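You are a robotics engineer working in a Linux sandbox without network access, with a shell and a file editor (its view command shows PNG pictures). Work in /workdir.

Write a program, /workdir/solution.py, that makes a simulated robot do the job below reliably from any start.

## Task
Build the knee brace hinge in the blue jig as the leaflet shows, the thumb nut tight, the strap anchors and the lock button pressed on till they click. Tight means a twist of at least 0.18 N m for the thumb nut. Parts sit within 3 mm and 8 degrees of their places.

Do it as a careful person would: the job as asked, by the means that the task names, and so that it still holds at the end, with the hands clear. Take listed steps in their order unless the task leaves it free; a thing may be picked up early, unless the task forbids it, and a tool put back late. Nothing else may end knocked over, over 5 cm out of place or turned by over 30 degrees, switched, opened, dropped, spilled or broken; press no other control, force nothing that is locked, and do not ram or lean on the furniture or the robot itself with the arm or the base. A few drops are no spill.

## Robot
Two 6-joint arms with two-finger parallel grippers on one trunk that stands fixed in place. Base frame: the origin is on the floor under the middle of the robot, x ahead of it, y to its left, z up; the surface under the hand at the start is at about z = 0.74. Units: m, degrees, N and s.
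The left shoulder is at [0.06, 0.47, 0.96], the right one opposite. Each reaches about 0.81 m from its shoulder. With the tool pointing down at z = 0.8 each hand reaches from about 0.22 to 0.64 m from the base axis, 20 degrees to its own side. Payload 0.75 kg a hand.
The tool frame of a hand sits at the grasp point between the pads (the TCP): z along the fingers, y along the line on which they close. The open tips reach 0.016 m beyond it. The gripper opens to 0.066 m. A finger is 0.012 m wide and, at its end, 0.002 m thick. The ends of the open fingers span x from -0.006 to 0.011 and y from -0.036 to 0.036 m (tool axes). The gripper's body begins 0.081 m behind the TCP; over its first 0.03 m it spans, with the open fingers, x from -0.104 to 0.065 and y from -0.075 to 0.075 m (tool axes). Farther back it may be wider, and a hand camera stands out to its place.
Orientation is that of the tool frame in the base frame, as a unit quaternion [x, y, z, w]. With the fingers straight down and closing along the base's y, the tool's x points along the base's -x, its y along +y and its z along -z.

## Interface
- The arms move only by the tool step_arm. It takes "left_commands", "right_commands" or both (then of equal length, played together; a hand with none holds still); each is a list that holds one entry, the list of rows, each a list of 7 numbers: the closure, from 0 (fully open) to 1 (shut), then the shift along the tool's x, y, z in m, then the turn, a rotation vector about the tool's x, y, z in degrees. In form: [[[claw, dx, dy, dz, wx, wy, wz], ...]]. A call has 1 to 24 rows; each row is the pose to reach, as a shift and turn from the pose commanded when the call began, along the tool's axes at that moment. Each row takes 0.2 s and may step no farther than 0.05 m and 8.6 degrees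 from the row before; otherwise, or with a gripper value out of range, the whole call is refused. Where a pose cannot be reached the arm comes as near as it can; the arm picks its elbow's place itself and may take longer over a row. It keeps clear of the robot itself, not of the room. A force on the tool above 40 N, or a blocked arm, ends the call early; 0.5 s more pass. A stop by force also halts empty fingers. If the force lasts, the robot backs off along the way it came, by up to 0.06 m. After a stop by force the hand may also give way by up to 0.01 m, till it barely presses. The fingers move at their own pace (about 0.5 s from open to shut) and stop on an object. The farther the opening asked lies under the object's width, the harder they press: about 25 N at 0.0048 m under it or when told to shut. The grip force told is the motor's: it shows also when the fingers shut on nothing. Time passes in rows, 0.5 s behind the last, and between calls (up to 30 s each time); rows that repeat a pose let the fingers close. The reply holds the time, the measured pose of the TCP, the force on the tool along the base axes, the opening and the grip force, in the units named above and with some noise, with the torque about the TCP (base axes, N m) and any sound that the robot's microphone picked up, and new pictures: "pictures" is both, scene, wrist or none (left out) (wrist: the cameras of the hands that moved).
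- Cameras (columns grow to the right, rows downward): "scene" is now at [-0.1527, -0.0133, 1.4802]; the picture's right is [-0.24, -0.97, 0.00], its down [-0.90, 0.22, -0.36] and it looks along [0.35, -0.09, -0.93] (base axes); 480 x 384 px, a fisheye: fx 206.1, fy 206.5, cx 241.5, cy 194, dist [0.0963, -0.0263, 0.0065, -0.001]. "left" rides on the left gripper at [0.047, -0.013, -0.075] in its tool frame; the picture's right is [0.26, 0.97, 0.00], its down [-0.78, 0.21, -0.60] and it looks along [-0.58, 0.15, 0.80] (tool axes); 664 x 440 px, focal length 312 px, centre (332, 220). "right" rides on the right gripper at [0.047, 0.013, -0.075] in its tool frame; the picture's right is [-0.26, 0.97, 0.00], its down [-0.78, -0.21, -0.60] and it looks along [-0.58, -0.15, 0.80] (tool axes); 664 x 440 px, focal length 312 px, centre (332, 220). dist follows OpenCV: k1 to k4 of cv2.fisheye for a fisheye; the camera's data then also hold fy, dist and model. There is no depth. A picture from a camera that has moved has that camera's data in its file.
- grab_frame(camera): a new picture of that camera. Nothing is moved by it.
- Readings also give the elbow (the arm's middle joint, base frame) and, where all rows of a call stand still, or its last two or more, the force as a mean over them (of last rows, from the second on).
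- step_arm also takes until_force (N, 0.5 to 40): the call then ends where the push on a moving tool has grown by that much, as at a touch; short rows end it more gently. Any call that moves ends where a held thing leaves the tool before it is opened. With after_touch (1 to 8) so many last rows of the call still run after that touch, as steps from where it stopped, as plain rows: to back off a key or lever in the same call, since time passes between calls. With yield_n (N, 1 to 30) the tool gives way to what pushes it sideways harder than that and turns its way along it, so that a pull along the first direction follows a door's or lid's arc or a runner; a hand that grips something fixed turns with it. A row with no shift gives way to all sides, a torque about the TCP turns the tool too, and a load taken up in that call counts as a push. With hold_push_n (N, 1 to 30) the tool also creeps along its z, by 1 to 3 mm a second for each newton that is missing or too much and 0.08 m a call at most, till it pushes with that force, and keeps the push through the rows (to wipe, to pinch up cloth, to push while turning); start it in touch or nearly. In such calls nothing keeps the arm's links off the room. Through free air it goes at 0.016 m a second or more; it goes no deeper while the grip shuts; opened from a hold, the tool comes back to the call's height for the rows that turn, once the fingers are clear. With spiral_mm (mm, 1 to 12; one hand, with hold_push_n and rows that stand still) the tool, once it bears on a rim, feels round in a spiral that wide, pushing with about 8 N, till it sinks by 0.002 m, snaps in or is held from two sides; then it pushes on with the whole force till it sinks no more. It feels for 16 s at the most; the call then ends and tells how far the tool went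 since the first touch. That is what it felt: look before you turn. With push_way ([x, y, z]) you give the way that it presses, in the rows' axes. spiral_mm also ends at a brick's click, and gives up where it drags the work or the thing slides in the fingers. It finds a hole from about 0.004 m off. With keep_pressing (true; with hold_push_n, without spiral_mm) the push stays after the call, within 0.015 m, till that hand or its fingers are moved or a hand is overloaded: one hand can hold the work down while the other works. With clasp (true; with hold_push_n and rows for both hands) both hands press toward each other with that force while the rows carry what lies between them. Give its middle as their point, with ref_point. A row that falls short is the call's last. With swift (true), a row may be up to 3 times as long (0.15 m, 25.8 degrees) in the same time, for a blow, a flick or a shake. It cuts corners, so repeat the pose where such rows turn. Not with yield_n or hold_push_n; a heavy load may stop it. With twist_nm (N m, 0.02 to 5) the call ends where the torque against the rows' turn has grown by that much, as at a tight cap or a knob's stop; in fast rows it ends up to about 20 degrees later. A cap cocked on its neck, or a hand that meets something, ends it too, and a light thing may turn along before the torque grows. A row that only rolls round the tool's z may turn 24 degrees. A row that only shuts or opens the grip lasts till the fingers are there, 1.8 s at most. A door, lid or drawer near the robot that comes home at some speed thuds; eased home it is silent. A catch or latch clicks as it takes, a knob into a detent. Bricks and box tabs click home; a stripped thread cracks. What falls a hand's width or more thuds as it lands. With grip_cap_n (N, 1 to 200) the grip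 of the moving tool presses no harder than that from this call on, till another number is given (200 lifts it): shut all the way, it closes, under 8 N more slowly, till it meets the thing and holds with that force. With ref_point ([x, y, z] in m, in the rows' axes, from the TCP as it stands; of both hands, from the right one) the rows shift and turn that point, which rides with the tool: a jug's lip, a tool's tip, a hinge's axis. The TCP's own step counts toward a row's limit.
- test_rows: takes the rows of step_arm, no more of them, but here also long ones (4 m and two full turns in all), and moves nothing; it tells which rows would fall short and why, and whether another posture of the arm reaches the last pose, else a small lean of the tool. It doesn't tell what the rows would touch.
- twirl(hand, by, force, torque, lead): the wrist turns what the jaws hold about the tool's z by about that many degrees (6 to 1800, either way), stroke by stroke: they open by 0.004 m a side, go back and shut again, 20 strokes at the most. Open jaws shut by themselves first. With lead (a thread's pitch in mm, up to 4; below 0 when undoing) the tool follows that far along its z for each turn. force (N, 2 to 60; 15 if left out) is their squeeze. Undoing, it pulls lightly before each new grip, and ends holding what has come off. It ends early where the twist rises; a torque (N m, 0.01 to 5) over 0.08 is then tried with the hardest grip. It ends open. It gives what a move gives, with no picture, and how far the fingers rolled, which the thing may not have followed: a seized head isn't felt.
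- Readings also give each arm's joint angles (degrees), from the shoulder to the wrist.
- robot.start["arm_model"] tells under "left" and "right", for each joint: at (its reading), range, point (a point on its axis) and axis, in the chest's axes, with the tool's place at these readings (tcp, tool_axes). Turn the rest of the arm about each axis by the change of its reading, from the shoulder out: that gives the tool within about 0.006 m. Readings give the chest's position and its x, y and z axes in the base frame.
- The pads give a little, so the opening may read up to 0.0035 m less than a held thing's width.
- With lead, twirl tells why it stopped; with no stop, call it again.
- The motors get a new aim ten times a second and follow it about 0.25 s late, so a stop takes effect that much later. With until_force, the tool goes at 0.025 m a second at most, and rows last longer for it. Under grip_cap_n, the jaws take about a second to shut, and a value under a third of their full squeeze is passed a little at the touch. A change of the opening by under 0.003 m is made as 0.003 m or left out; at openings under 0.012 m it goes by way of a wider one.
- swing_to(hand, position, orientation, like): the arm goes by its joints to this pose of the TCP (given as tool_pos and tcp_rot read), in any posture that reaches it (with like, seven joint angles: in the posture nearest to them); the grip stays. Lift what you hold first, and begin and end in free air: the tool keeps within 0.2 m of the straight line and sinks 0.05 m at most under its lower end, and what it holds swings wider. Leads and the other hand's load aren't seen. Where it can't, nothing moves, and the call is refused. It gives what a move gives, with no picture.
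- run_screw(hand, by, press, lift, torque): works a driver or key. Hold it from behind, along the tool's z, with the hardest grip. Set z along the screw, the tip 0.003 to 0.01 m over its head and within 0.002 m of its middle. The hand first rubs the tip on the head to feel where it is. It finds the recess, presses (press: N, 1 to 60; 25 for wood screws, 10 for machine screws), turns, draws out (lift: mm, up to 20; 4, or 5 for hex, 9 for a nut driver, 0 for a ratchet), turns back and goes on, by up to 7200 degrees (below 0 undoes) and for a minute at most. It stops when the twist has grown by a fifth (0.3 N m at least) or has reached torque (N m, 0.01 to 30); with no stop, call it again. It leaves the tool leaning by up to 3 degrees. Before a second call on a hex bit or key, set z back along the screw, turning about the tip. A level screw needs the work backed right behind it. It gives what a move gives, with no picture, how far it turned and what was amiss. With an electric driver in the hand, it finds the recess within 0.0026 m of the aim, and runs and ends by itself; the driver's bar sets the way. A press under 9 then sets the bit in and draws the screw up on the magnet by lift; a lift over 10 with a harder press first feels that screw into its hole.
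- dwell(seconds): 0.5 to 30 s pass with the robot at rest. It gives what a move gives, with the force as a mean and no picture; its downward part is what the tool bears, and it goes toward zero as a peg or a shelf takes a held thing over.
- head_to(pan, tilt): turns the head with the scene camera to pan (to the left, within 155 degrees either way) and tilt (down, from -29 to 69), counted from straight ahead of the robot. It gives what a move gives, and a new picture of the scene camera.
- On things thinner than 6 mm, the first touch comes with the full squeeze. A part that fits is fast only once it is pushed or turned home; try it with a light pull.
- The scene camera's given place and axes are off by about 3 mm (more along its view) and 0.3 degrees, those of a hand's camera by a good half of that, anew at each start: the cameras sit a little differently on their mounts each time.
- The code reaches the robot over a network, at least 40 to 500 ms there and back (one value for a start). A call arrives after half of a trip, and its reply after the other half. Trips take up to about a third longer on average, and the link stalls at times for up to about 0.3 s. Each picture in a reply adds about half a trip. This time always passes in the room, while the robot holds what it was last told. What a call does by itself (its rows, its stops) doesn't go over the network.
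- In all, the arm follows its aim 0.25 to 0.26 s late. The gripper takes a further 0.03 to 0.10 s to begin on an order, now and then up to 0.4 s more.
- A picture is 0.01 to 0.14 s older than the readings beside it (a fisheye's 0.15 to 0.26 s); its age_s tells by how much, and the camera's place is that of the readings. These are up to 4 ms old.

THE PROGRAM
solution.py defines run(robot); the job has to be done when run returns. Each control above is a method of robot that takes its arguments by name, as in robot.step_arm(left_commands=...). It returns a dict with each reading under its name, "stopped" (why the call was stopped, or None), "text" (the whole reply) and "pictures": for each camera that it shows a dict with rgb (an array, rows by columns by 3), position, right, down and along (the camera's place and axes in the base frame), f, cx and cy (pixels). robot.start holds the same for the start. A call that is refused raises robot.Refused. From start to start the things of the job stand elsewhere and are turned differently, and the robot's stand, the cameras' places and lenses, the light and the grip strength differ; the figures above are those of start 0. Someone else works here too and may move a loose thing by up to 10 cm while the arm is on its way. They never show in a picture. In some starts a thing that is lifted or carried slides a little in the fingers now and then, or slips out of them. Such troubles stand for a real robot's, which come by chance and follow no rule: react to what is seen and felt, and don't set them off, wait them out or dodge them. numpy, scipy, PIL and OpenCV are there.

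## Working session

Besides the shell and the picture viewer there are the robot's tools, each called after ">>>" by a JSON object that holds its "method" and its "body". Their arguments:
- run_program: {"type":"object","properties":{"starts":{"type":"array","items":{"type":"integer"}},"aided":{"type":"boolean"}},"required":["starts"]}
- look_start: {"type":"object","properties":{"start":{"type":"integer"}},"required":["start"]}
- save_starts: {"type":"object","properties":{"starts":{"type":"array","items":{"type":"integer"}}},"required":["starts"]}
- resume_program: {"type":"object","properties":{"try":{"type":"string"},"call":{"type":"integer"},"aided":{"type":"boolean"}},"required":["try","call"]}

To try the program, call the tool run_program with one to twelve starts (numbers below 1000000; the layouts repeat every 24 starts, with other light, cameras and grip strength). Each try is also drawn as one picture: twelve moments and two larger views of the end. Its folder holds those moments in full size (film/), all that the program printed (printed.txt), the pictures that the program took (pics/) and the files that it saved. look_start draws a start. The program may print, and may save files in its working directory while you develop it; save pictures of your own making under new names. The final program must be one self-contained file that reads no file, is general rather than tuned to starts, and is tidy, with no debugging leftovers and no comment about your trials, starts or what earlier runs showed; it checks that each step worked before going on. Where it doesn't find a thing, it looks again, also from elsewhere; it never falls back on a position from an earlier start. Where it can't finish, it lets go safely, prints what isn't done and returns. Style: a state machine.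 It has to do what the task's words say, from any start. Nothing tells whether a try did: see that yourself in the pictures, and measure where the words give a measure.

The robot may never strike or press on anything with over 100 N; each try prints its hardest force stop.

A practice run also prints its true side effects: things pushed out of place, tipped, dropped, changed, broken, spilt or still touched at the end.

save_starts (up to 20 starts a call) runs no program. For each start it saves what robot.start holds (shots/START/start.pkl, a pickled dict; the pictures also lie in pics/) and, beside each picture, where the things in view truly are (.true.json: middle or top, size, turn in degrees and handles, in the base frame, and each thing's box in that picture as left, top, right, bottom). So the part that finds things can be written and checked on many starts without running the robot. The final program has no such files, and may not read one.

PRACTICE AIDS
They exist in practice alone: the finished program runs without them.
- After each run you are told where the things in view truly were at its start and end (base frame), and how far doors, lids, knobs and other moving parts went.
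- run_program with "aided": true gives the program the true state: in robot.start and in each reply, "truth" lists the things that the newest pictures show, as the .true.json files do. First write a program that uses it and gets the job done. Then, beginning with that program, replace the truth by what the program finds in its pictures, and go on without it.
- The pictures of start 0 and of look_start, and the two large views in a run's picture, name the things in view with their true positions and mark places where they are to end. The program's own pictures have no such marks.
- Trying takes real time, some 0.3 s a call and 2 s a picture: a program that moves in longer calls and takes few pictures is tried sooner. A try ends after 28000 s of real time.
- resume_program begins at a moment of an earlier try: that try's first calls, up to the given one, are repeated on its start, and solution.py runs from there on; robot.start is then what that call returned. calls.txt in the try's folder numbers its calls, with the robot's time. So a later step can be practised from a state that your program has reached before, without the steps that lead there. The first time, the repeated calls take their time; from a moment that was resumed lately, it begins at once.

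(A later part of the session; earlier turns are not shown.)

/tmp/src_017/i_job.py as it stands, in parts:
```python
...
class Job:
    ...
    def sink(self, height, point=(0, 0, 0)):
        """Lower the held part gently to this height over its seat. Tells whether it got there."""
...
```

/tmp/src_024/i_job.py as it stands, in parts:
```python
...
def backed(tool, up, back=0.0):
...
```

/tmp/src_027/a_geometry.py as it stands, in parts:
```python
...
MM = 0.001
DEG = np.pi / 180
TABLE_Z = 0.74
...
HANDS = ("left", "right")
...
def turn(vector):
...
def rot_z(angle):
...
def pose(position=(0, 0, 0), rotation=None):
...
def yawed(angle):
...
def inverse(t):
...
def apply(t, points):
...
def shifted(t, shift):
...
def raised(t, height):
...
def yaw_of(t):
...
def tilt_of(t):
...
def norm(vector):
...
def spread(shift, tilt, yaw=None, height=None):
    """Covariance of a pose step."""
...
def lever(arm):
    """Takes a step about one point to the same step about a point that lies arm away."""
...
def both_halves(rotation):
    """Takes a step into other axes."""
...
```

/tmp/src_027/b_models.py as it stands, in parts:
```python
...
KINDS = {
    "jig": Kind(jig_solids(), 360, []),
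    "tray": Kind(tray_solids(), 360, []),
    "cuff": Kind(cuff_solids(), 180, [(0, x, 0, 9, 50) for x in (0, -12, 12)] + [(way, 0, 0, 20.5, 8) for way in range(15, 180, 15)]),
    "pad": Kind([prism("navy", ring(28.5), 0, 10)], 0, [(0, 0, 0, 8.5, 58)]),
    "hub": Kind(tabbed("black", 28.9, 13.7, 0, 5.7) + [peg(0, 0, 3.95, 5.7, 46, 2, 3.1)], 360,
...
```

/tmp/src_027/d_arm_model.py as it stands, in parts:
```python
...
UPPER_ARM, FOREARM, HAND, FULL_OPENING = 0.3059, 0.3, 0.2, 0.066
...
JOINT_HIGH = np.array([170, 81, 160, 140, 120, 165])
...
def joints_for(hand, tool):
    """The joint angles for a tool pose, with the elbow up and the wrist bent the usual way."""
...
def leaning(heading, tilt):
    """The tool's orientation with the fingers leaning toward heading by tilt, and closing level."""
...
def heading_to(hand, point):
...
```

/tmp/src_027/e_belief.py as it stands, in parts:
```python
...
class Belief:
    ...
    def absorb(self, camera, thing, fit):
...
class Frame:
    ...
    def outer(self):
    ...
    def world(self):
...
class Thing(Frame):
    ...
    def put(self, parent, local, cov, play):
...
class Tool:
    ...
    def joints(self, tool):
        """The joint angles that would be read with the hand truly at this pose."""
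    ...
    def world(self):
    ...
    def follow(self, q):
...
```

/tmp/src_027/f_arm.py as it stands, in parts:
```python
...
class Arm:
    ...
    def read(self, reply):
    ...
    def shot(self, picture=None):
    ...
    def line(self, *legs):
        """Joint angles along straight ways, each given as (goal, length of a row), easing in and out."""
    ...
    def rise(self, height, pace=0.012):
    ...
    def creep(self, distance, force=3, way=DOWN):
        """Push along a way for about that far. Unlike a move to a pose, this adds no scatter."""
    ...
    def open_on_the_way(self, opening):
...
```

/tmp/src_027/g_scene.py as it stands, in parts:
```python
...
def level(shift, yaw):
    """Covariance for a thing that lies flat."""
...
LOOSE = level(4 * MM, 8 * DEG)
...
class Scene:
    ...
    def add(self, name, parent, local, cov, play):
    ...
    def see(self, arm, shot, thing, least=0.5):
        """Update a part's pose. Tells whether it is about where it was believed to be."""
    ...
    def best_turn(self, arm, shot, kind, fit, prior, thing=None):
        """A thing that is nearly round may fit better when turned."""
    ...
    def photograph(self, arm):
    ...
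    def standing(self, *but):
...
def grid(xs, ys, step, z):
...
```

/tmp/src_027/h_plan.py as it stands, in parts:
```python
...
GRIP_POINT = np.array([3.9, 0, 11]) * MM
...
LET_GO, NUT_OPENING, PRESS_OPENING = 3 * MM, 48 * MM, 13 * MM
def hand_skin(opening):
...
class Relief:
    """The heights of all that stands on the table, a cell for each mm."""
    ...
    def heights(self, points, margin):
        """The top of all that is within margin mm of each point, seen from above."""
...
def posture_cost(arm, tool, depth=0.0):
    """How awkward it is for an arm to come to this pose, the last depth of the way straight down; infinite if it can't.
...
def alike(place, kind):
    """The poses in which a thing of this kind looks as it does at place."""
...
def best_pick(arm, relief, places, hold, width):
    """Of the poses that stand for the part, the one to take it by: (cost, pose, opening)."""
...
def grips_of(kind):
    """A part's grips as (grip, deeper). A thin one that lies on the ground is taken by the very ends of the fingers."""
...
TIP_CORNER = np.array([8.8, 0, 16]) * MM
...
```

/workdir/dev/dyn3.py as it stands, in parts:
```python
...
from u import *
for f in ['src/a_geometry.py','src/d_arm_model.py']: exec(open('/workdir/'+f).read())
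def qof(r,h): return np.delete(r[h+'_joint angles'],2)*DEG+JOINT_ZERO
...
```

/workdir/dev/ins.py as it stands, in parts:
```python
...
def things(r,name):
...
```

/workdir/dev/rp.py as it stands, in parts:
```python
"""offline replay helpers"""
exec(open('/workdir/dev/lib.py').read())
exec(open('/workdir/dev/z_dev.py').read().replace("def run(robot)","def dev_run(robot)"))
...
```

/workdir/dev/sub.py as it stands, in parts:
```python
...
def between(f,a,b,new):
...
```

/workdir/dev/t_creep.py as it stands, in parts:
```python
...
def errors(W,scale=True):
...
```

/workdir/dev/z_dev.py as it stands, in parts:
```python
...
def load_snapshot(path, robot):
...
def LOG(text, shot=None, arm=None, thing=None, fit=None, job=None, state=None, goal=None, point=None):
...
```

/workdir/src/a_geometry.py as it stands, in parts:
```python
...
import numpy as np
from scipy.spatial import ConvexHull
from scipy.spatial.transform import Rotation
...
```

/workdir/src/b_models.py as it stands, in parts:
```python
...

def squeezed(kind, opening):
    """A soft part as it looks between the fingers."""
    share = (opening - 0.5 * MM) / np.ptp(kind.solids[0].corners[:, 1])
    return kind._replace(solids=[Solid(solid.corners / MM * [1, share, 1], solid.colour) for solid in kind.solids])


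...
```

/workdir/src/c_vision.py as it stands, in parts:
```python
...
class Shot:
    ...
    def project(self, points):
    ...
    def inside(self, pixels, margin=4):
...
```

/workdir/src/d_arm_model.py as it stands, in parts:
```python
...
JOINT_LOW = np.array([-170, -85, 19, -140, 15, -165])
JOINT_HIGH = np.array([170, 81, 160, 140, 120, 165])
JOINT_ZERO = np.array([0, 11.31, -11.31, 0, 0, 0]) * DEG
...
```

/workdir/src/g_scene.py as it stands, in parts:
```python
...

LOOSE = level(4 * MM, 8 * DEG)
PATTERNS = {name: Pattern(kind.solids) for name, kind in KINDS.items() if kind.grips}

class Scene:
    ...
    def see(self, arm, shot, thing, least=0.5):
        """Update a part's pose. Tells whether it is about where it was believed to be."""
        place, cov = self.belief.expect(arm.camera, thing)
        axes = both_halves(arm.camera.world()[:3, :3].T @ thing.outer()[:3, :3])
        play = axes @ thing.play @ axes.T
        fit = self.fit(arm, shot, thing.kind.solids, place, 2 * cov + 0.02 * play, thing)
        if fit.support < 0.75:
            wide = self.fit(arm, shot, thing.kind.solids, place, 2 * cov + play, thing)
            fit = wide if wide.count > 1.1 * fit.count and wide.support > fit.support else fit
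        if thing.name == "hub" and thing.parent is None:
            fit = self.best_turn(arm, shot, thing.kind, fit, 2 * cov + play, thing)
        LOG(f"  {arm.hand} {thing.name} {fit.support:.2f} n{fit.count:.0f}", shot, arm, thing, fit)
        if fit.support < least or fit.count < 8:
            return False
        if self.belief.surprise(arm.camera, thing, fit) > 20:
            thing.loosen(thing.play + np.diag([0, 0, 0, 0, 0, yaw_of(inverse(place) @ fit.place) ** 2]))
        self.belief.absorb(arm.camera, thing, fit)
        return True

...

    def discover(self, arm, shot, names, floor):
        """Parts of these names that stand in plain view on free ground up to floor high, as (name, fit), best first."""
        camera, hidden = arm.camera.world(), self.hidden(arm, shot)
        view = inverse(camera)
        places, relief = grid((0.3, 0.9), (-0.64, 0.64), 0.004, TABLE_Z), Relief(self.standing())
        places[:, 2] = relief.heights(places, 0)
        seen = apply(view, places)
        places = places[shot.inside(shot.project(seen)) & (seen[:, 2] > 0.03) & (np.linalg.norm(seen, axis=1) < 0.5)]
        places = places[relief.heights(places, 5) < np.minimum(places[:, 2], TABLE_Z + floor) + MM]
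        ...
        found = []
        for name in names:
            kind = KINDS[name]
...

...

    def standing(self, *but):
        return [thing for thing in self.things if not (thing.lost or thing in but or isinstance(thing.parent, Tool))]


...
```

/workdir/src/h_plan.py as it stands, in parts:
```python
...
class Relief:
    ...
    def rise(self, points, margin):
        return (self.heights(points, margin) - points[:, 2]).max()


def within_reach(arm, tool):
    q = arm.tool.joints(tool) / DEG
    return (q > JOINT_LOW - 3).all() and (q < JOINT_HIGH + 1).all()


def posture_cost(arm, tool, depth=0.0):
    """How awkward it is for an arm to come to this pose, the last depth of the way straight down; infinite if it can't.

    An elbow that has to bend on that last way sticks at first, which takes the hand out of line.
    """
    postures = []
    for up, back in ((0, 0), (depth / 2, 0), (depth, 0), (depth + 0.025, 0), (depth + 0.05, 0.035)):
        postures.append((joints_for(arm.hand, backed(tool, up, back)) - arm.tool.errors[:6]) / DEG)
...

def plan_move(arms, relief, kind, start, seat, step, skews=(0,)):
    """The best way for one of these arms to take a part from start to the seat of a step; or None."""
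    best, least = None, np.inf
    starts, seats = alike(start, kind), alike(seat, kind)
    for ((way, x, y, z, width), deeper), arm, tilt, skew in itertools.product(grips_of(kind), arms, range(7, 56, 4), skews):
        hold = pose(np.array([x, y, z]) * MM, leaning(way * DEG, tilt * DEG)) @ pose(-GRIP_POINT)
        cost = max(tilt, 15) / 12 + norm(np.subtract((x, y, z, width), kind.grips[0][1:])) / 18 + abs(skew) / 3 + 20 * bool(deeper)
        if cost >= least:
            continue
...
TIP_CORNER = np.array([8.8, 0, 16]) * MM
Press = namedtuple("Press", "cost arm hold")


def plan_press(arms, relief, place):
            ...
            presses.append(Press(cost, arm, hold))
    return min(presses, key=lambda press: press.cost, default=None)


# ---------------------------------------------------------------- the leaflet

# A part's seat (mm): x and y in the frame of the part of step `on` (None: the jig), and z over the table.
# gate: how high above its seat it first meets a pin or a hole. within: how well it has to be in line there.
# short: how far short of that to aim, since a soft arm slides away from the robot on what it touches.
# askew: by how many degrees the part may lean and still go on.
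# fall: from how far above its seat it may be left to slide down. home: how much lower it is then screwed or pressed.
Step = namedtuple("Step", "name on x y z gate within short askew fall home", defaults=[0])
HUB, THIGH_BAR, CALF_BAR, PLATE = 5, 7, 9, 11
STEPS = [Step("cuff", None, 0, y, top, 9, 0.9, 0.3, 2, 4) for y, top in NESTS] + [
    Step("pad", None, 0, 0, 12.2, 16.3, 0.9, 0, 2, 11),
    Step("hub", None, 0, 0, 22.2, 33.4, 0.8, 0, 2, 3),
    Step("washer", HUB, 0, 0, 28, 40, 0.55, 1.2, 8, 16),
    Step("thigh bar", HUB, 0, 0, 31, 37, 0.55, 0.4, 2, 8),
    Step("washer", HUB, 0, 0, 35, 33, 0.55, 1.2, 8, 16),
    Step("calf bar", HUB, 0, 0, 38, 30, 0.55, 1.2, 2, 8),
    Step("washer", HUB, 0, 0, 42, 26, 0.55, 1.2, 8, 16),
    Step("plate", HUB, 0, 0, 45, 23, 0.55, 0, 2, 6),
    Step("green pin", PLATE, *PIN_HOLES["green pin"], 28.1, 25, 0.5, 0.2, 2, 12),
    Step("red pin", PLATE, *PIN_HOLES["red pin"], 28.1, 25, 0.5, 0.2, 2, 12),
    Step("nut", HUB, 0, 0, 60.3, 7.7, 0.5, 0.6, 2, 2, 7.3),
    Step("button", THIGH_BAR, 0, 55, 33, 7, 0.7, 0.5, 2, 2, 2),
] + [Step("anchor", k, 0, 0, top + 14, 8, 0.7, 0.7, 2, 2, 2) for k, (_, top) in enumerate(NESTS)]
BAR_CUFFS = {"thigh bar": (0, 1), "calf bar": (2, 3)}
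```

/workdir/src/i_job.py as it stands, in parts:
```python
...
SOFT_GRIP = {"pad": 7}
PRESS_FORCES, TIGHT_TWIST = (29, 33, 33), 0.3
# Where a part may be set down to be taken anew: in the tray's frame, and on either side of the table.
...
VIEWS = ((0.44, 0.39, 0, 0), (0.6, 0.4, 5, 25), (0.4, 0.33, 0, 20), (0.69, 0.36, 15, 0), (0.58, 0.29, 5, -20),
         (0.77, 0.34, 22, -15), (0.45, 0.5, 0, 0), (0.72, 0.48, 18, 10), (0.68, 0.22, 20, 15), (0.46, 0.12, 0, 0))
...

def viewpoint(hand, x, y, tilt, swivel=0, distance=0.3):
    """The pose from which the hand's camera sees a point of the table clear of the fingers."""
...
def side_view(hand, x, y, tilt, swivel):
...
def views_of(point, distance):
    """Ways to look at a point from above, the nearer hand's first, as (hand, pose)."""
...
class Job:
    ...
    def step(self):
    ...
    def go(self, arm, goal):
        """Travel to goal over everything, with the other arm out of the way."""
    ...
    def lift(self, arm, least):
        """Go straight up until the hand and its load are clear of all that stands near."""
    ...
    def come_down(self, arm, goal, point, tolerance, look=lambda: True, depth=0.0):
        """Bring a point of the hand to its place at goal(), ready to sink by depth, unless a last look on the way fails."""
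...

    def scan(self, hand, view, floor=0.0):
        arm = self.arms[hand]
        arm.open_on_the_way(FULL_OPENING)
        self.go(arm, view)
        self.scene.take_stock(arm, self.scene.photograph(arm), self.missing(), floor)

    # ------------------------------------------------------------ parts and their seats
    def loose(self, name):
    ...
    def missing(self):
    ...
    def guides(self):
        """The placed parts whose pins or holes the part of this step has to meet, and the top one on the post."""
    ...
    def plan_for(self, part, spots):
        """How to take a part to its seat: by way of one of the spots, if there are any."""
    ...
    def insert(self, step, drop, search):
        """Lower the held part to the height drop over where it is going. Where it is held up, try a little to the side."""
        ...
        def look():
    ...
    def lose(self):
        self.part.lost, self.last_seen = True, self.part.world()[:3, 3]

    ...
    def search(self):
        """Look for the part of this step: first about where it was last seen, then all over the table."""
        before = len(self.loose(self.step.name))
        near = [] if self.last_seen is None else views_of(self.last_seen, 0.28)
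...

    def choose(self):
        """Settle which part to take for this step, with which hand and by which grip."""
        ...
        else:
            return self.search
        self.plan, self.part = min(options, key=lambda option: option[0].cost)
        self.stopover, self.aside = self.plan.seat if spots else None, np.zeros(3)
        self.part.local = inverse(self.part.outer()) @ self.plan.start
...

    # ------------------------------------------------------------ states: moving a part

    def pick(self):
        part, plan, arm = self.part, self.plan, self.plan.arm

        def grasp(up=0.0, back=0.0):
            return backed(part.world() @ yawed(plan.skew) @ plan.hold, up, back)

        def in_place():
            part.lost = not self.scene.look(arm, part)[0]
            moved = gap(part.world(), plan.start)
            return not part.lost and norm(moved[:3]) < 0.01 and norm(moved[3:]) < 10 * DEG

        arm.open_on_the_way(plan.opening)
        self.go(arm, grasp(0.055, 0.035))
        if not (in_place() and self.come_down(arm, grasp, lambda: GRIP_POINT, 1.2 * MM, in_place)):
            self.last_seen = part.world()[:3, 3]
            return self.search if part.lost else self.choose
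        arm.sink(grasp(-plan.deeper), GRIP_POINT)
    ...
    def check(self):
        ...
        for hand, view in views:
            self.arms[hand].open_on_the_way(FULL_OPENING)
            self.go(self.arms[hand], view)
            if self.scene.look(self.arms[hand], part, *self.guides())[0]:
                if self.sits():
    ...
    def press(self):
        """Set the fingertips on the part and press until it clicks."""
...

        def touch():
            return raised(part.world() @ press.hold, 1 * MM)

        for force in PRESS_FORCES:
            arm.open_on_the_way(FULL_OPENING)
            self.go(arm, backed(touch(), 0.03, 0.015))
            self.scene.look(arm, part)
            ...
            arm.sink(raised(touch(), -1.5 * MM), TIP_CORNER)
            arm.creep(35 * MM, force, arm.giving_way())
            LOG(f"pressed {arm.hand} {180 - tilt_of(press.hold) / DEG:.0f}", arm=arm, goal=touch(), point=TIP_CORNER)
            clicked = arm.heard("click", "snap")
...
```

```bash
cd /workdir; cat > /tmp/e2.py <<'E'
import sys; sys.path.insert(0,'/workdir/dev'); from sub import *
sub('a_geometry','from scipy.spatial import ConvexHull','from scipy.optimize import linprog\nfrom scipy.spatial import ConvexHull')
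sub('b_models','''

def squeezed(''','''

def underside(kind):
    skin = np.vstack([solid.skin(2.5 * MM) for solid in kind.solids])
    return skin[skin[:, 2] < 0.1 * MM]


UNDERSIDES = {name: underside(kind) for name, kind in KINDS.items() if kind.grips}


def squeezed(''')
sub('h_plan','''        return (self.heights(points, margin) - points[:, 2]).max()
''','''        return (self.heights(points, margin) - points[:, 2]).max()

    def buried(self, name, place, depth):
        """The share of a part's underside that would be deeper than this inside other things."""
        under = apply(place, UNDERSIDES[name])
        return np.mean(self.heights(under, 0) - under[:, 2] > depth)

    def resting(self, name, place):
        """How a part comes to lie when let go here: on the plane that clears everything and is lowest under its middle."""
        under = apply(place, UNDERSIDES[name])
        middle = under.mean(0)
        rows = np.c_[np.ones(len(under)), (under - middle)[:, :2]]
        height, along_x, along_y = linprog([1, 0, 0], -rows, -self.heights(under, 0), bounds=[(0, 2), (-0.7, 0.7), (-0.7, 0.7)]).x
        return pose([*middle[:2], height], turn(np.arctan([along_y, -along_x, 0]))) @ shifted(place, -middle)
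''')
sub('h_plan','''Press = namedtuple("Press", "cost arm hold")
''','''Press = namedtuple("Press", "cost arm hold")
Drag = namedtuple("Drag", "cost arm hold shift")
''')
sub('h_plan','''    return min(presses, key=lambda press: press.cost, default=None)
''','''    return min(presses, key=lambda press: press.cost, default=None)


def easy_to_take(arms, relief, kind, place):
    return any(best_pick(arm, relief, alike(place, kind), hold_of(grip, tilt), grip[4] * MM)[0] < 7
               for (grip, _), arm, tilt in itertools.product(grips_of(kind), arms, (19, 35, 51)))


def plan_drag(arms, relief, part):
    """How to slide a part, with the fingertips on its top, to where it is easy to take; or None."""
    start, own, skin = part.world(), Relief([part]), hand_skin(0)
    under = apply(start, UNDERSIDES[part.name])
    middle, jammed = under.mean(0), max(0.02, relief.buried(part.name, start, 2 * MM))
    drags = []
    for length in (0.02, 0.04, 0.07, 0.11, 0.16):
        for way in (rot_z(yaw_of(start) + angle * DEG)[:, 0] for angle in range(0, 360, 30)):
            shifts = np.outer(np.linspace(0, length, 8), way)
            if (any(relief.buried(part.name, shifted(start, shift), 2 * MM) > jammed for shift in shifts)
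                    or not easy_to_take(arms, relief, part.kind, shifted(start, 0.8 * shifts[-1]))):
                continue
            front = ((under - middle) @ way).max()
            for share, arm, swivel, tilt in itertools.product((0, 0.3, 0.6), arms, range(-60, 61, 20), range(15, 64, 8)):
                spot = middle + share * front * way
                spot[2] = own.heights(spot[None], 0)[0]
                tool = pose(spot, leaning(heading_to(arm.hand, spot) + swivel * DEG, tilt * DEG)) @ pose(-TIP_CORNER)
                cost = posture_cost(arm, tool) + posture_cost(arm, shifted(tool, shifts[-1])) - 3 * share
                topples = 0.8 * (spot - middle)[2] + 3 * MM > (1 - share) * front
                points = apply(raised(tool, 1 * MM), skin)
                if cost < np.inf and not topples and own.rise(points, 3) < 0 and all(relief.rise(points + shift, 3) < 0 for shift in shifts):
                    drags.append(Drag(cost, arm, inverse(start) @ tool, shifts[-1]))
        if drags:
            break
    return min(drags, key=lambda drag: drag.cost, default=None)
''')
sub('h_plan','''def plan_move(''','''def hold_of(grip, tilt):
    return pose(np.array(grip[1:4]) * MM, leaning(grip[0] * DEG, tilt * DEG)) @ pose(-GRIP_POINT)


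def plan_move(''')
sub('h_plan','''    for ((way, x, y, z, width), deeper), arm, tilt, skew in itertools.product(grips_of(kind), arms, range(7, 56, 4), skews):
        hold = pose(np.array([x, y, z]) * MM, leaning(way * DEG, tilt * DEG)) @ pose(-GRIP_POINT)
        cost = max(tilt, 15) / 12 + norm(np.subtract((x, y, z, width), kind.grips[0][1:])) / 18 + abs(skew) / 3 + 20 * bool(deeper)
''','''    for (grip, deeper), arm, tilt, skew in itertools.product(grips_of(kind), arms, range(7, 56, 4), skews):
        hold, width = hold_of(grip, tilt), grip[4]
        cost = max(tilt, 15) / 12 + norm(np.subtract(grip, kind.grips[0])[1:]) / 18 + abs(skew) / 3 + 20 * bool(deeper)
''')

sub('g_scene','''LOOSE = level(4 * MM, 8 * DEG)
''','''LOOSE, LEANING = level(4 * MM, 8 * DEG), spread(4 * MM, 6 * DEG, 8 * DEG)
''')
between('g_scene','    def discover(','    def standing(','''    def guesses(self, arm, shot, names, fallen):
        """Where parts of these names seem to lie, as (name, score, pose, leans). Fallen ones may lie on other things."""
        camera, hidden, relief = arm.camera.world(), self.hidden(arm, shot), Relief(self.standing())
        places = grid((0.3, 0.9), (-0.64, 0.64), 0.004, TABLE_Z)
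        places[:, 2] = relief.heights(places, 0)
        seen = apply(inverse(camera), places)
        places = places[shot.inside(shot.project(seen)) & (seen[:, 2] > 0.03) & (np.linalg.norm(seen, axis=1) < 0.5)]
        for name in names:
            pattern, yaws = PATTERNS[name], np.arange(0, KINDS[name].period or 1, 12) * DEG
            taken = Relief([thing for thing in self.standing() if thing.name == name]) if fallen else relief
            for score, centre in spot(shot, camera, hidden, pattern, places[taken.heights(places, 5) < TABLE_Z + MM], yaws):
                for yaw in (0, np.pi) if norm(pattern.centre) > MM else (0,):
                    place = centre @ yawed(yaw) @ pose(-pattern.centre)
                    yield name, score, place, False
                    if fallen and np.ptp(relief.heights(apply(place, UNDERSIDES[name]), 3)) > MM:
                        yield name, score - 0.2, relief.resting(name, place), True

    def discover(self, arm, shot, names, fallen):
        """Parts of these names that lie in plain view, as (name, pose, leans, fit), best first."""
        camera, hidden = arm.camera.world(), self.hidden(arm, shot)
        view, found = inverse(camera), []
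        for name, score, place, leans in self.guesses(arm, shot, names, fallen):
            kind = KINDS[name]
            axes = both_halves(view[:3, :3]) @ lever(-place[:3, :3] @ PATTERNS[name].centre)
            prior = axes @ (spread(5 * MM, 0.7 * DEG, 8 * DEG, 1.5 * MM) + leans * LEANING) @ axes.T
            fit = self.fit(arm, shot, kind.solids, view @ place, prior)
            if name in NEARLY_ROUND and fit.support > 0.5:
                fit = self.best_turn(arm, shot, kind, fit, prior)
            outline = shot.project(apply(fit.place, np.vstack([solid.corners for solid in kind.solids])))
            cells = np.clip(outline / 2, 0, np.array(hidden.shape[::-1]) - 1).astype(int)
            plain = np.mean(shot.inside(outline) & ~hidden[cells[:, 1], cells[:, 0]])
            LOG(f"  ? {name} {place[:3, 3].round(3)} yaw {yaw_of(place) / DEG:.0f} leans {leans} score {score:.2f} support {fit.support:.2f} n{fit.count:.0f} plain {plain:.2f}")
            if fit.support > 0.6 and plain > (0.7 if fit.support > 0.9 else 0.8):
                seen = camera @ fit.place
                place = seen if leans else pose([*seen[:2, 3], place[2, 3]], rot_z(yaw_of(seen)))
                found.append((fit.support + 0.3 * score, name, place, leans, fit))
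        return [entry[1:] for entry in sorted(found, key=lambda entry: -entry[0])]

    def take_stock(self, arm, shot, wanted, fallen=False):
        """Add to the known things those of the wanted names (a list, with repeats) that this shot shows."""
        wanted = list(wanted)
        for thing in self.things:
            if thing.lost and thing.name in wanted and self.see(arm, shot, thing, 0.65):
                thing.lost = False
                wanted.remove(thing.name)
        for name, place, leans, fit in self.discover(arm, shot, set(wanted), fallen):
            if name in wanted and Relief(self.standing()).buried(name, place, 5 * MM if leans else 2 * MM) < 0.12:
                wanted.remove(name)
                thing = self.add(name, None, place, level(0.02, 10 * DEG) + leans * LEANING, LEANING if leans else LOOSE)
                self.belief.absorb(arm.camera, thing, fit)
                LOG(f"  + {name} {thing.world()[:3, 3].round(3)} {yaw_of(thing.world()) / DEG:.0f} leans {leans} {tilt_of(thing.world()) / DEG:.0f}", shot, arm, thing, fit)

''')
sub('g_scene','''PATTERNS = {''','''NEARLY_ROUND = ("hub", "plate")
PATTERNS = {''')
sub('g_scene','''        if thing.name == "hub" and thing.parent is None:''','''        if thing.name in NEARLY_ROUND and thing.parent is None:''')

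sub('i_job','''    def scan(self, hand, view, floor=0.0):
        arm = self.arms[hand]
        arm.open_on_the_way(FULL_OPENING)
        self.go(arm, view)
        self.scene.take_stock(arm, self.scene.photograph(arm), self.missing(), floor)
''','''    def peer(self, hand, view):
        """Take an arm to a view, with the fingers out of the way."""
        arm = self.arms[hand]
        arm.open_on_the_way(FULL_OPENING)
        self.go(arm, view)
        return arm

    def scan(self, hand, view, fallen=False):
        arm = self.peer(hand, view)
        self.scene.take_stock(arm, self.scene.photograph(arm), self.missing(), fallen)

    def touch(self, arm, hold, opening):
        """Set the fingertips on the part's top."""
        def above():
            return raised(self.part.world() @ hold, 1 * MM)

        self.scene.look(self.peer(arm.hand, backed(above(), 0.03, 0.015)), self.part)
        arm.open_on_the_way(opening)
        self.come_down(arm, above, lambda: TIP_CORNER, 1.5 * MM)
        arm.sink(raised(above(), -1.5 * MM), TIP_CORNER)
''')
between('i_job','''        before = len(self.loose(self.step.name))''','''    def choose(self):''','''        before = self.loose(self.step.name)
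        near = [] if self.last_seen is None else views_of(self.last_seen, 0.28)
        for hand, view in near + [(hand, side_view(hand, *view)) for view in VIEWS for hand in HANDS]:
            self.scan(hand, view, bool(near))
            for part in self.loose(self.step.name):
                if part not in before:
                    for hand, view in views_of(middle_of(part), 0.19)[:2] if part.play is LEANING else ():
                        self.scene.look(self.peer(hand, view), part)
                    self.last_seen = None
                    return self.choose
        return self.give_up

''')
sub('i_job','''        else:
            return self.search
        self.plan, self.part''','''        else:
            return self.drag
        self.plan, self.part''')
sub('i_job','''    # ------------------------------------------------------------ states: moving a part
''','''    # ------------------------------------------------------------ states: moving a part

    def drag(self):
        """Slide a part that lies too far out, or too close to other things, to where it can be taken."""
        for part in self.loose(self.step.name):
            if part.parent is None and (drag := plan_drag(self.arms.values(), Relief(self.scene.standing(part)), part)):
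                self.part, arm = part, drag.arm
                LOG(f"drag {arm.hand} {(drag.shift / MM).round()} cost {drag.cost:.1f} tilt {180 - tilt_of(drag.hold) / DEG:.0f}")
                self.touch(arm, drag.hold, 0)
                pressed = raised(arm.tool.world(), -DRAG_DEPTH)
                arm.follow(arm.line((pressed, 0.003), (shifted(pressed, drag.shift), 0.008)), free=False)
                LOG("dragged", arm=arm, goal=shifted(part.world(), drag.shift) @ drag.hold, point=TIP_CORNER)
                part.put(None, shifted(part.world(), drag.shift), part.play, part.play)
                self.lose()
                self.lift(arm, 0.03)
                break
        return self.search
''')
sub('i_job','''PRESS_FORCES, TIGHT_TWIST = (29, 33, 33), 0.3''','''PRESS_FORCES, TIGHT_TWIST, DRAG_DEPTH = (29, 33, 33), 0.3, 5 * MM''')
sub('i_job','''self.part.lost, self.last_seen = True, self.part.world()[:3, 3]''','''self.part.lost, self.last_seen = True, middle_of(self.part)''')
sub('i_job','''            self.last_seen = part.world()[:3, 3]
''','''            self.last_seen = middle_of(part)
''')
sub('i_job','''def viewpoint(''','''def middle_of(part):
    return apply(part.world(), UNDERSIDES[part.name].mean(0))


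def viewpoint(''')
sub('i_job','''            self.arms[hand].open_on_the_way(FULL_OPENING)
            self.go(self.arms[hand], view)
            if self.scene.look(self.arms[hand], part, *self.guides())[0]:''','''            if self.scene.look(self.peer(hand, view), part, *self.guides())[0]:''')
between('i_job','''
        def touch():
            return raised(part.world() @ press.hold''','''            arm.creep(35''','''        for force in PRESS_FORCES:
            self.touch(arm, press.hold, PRESS_OPENING)
''')
sub('i_job','arm=arm, goal=touch(), point=TIP_CORNER)','arm=arm, goal=part.world() @ press.hold, point=TIP_CORNER)')
E
python3 /tmp/e2.py; sed -n '/def press(self)/,/return self.give_up/p' src/i_job.py; cat > /tmp/u4.py <<'E'
exec(open('/workdir/dev/rp.py').read().split("if __name__")[0])
os.chdir('/tmp/rp')
job,st,n=load_snapshot('/workdir/runs/027_start17/snap/123_choose.pkl',None)
part=job.loose('pad')[0]; t0=time.time()
d=plan_drag(job.arms.values(),Relief(job.scene.standing(part)),part); print(time.time()-t0,d.cost,d.arm.hand,d.shift,apply(d.hold,TIP_CORNER),180-tilt_of(d.hold)/DEG,d.arm.tool.joints(part.world()@d.hold)/DEG)
job,st,n=load_snapshot('/workdir/runs/027_start14/snap/287_choose.pkl',None)
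part=job.loose('calf bar')[0]; part.local=pose([.514,.077,.74],rot_z(3*DEG))@pose([0,.0927,0]); t0=time.time()
print(part.world()[:3,3], [job.plan_for(part,s) is not None for s in ([],)],time.time()-t0)
d=plan_drag(job.arms.values(),Relief(job.scene.standing(part)),part); print(time.time()-t0)
if d: print(d.cost,d.arm.hand,d.shift,apply(d.hold,TIP_CORNER),180-tilt_of(d.hold)/DEG,d.arm.tool.joints(part.world()@d.hold)/DEG)
E
python3 /tmp/u4.py
```

```text
    def press(self):
        """Set the fingertips on the part and press until it clicks."""
        part = self.part
        press = plan_press(self.arms.values(), Relief(self.scene.standing(part)), part.world())
        arm = press.arm
        for force in PRESS_FORCES:
            self.touch(arm, press.hold, PRESS_OPENING)
            arm.creep(35 * MM, force, arm.giving_way())
            LOG(f"pressed {arm.hand} {180 - tilt_of(press.hold) / DEG:.0f}", arm=arm, goal=part.world() @ press.hold, point=TIP_CORNER)
            clicked = arm.heard("click", "snap")
            arm.rise(0.025)
            part.loosen(spread(0.3 * MM, 0.3 * DEG, 1 * DEG, 1.5 * MM))
            self.scene.look(arm, part)
            LOG(f"clicked {clicked} height {self.height() / MM:.1f}")
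            if clicked or self.height() < (0.6 - self.step.home) * MM:
                return self.next_step
        return self.give_upTraceback (most recent call last):
  File "/tmp/u4.py", line 5, in <module>
    d=plan_drag(job.arms.values(),Relief(job.scene.standing(part)),part); print(time.time()-t0,d.cost,d.arm.hand,d.shift,apply(d.hold,TIP_CORNER),180-tilt_of(d.hold)/DEG,d.arm.tool.joints(part.world()@d.hold)/DEG)
                                                                                               ^^^^^^
AttributeError: 'NoneType' object has no attribute 'cost'
```

```bash
cd /workdir; cat > /tmp/u5.py <<'E'
exec(open('/workdir/dev/rp.py').read().split("if __name__")[0])
os.chdir('/tmp/rp')
job,st,n=load_snapshot('/workdir/runs/027_start17/snap/123_choose.pkl',None)
part=job.loose('pad')[0]; arm=job.arms['left']; print(arm.tool.errors[:6]/DEG, part.world()[:3,3])
relief=Relief(job.scene.standing(part)); start=part.world()
for back in (0,.01,.02,.03,.04,.06,.08):
    P=shifted(start,[-back,0.18*back,0]); 
    print(back,[round(min(best_pick(arm,relief,alike(P,part.kind),hold_of(g,t),g[4]*MM)[0] for g,_ in grips_of(part.kind)),1) for t in (19,35,43,51,55,59)], 
      [ ((joints_for('left',pose(P[:3,3]+[0,0,.01],leaning(heading_to('left',P[:3,3]),t*DEG))@pose(-TIP_CORNER))-arm.tool.errors[:6])/DEG)[[1,2,4]].round(1).tolist() for t in (47,55,63)])
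E
python3 /tmp/u5.py
```

```text
[-0.2021 -0.1874  0.3226  0.66   -1.0585 -0.0607] [0.8021 0.3372 0.74  ]
0 [inf, inf, inf, inf, inf, inf] [[91.7, 7.4, 34.8], [83.8, 28.1, 14.0], [82.4, 36.5, 3.1]]
0.01 [inf, inf, inf, inf, inf, inf] [[84.6, 22.0, 27.3], [80.5, 35.1, 10.3], [79.8, 42.1, 6.1]]
0.02 [inf, inf, inf, inf, inf, np.float64(7.1)] [[80.5, 30.4, 23.0], [77.8, 40.9, 7.3], [77.6, 47.0, 8.8]]
0.03 [inf, inf, np.float64(3.2), np.float64(2.9), np.float64(3.7), np.float64(5.1)] [[77.4, 36.9, 19.6], [75.4, 46.0, 4.5], [75.6, 51.5, 11.3]]
0.04 [inf, inf, np.float64(1.2), np.float64(2.0), np.float64(2.6), np.float64(3.7)] [[74.7, 42.5, 16.7], [73.3, 50.6, 2.0], [73.7, 55.7, 13.6]]
0.06 [inf, np.float64(0.4), np.float64(0.5), np.float64(1.4), np.float64(2.0), np.float64(3.1)] [[70.2, 52.0, 11.7], [69.5, 58.8, 4.6], [70.4, 63.2, 17.8]]
0.08 [inf, np.float64(0.0), np.float64(0.8), np.float64(1.7), np.float64(2.1), inf] [[66.5, 60.1, 7.4], [66.3, 66.1, 8.6], [67.5, 70.1, 21.8]]
```

```bash
cd /workdir; cat > /tmp/e3.py <<'E'
import sys; sys.path.insert(0,'/workdir/dev'); from sub import *
sub('d_arm_model','170, 81, 160','170, 81.7, 160')
sub('h_plan','(q < JOINT_HIGH + 1)','(q < JOINT_HIGH + 0.3)')
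sub('h_plan','itertools.product((0, 0.3, 0.6), arms, range(-60, 61, 20), range(15, 64, 8))','itertools.product((0, 0.4, 0.74), arms, range(-60, 61, 15), range(15, 60, 4))')
sub('h_plan','topples = 0.8 * (spot - middle)[2] + 3 * MM > (1 - share) * front','topples = 0.55 * (spot - middle)[2] + 1.5 * MM > (1 - share) * front')
sub('h_plan','for length in (0.02, 0.04, 0.07, 0.11, 0.16):','for length in (0.02, 0.045, 0.07, 0.11, 0.16):')
E
python3 /tmp/e3.py; python3 /tmp/u4.py
```

```text
0.9202935695648193 5.514610945100116 left [-0.0447 -0.0055  0.    ] [-0.021  -0.0004  0.01  ] 51.005860639990686 [ 14.9552  81.1332  31.4567 -40.873   24.0181  50.2602]
[0.5091 0.1696 0.74  ] [False] 0.08022499084472656
0.11690449714660645
```

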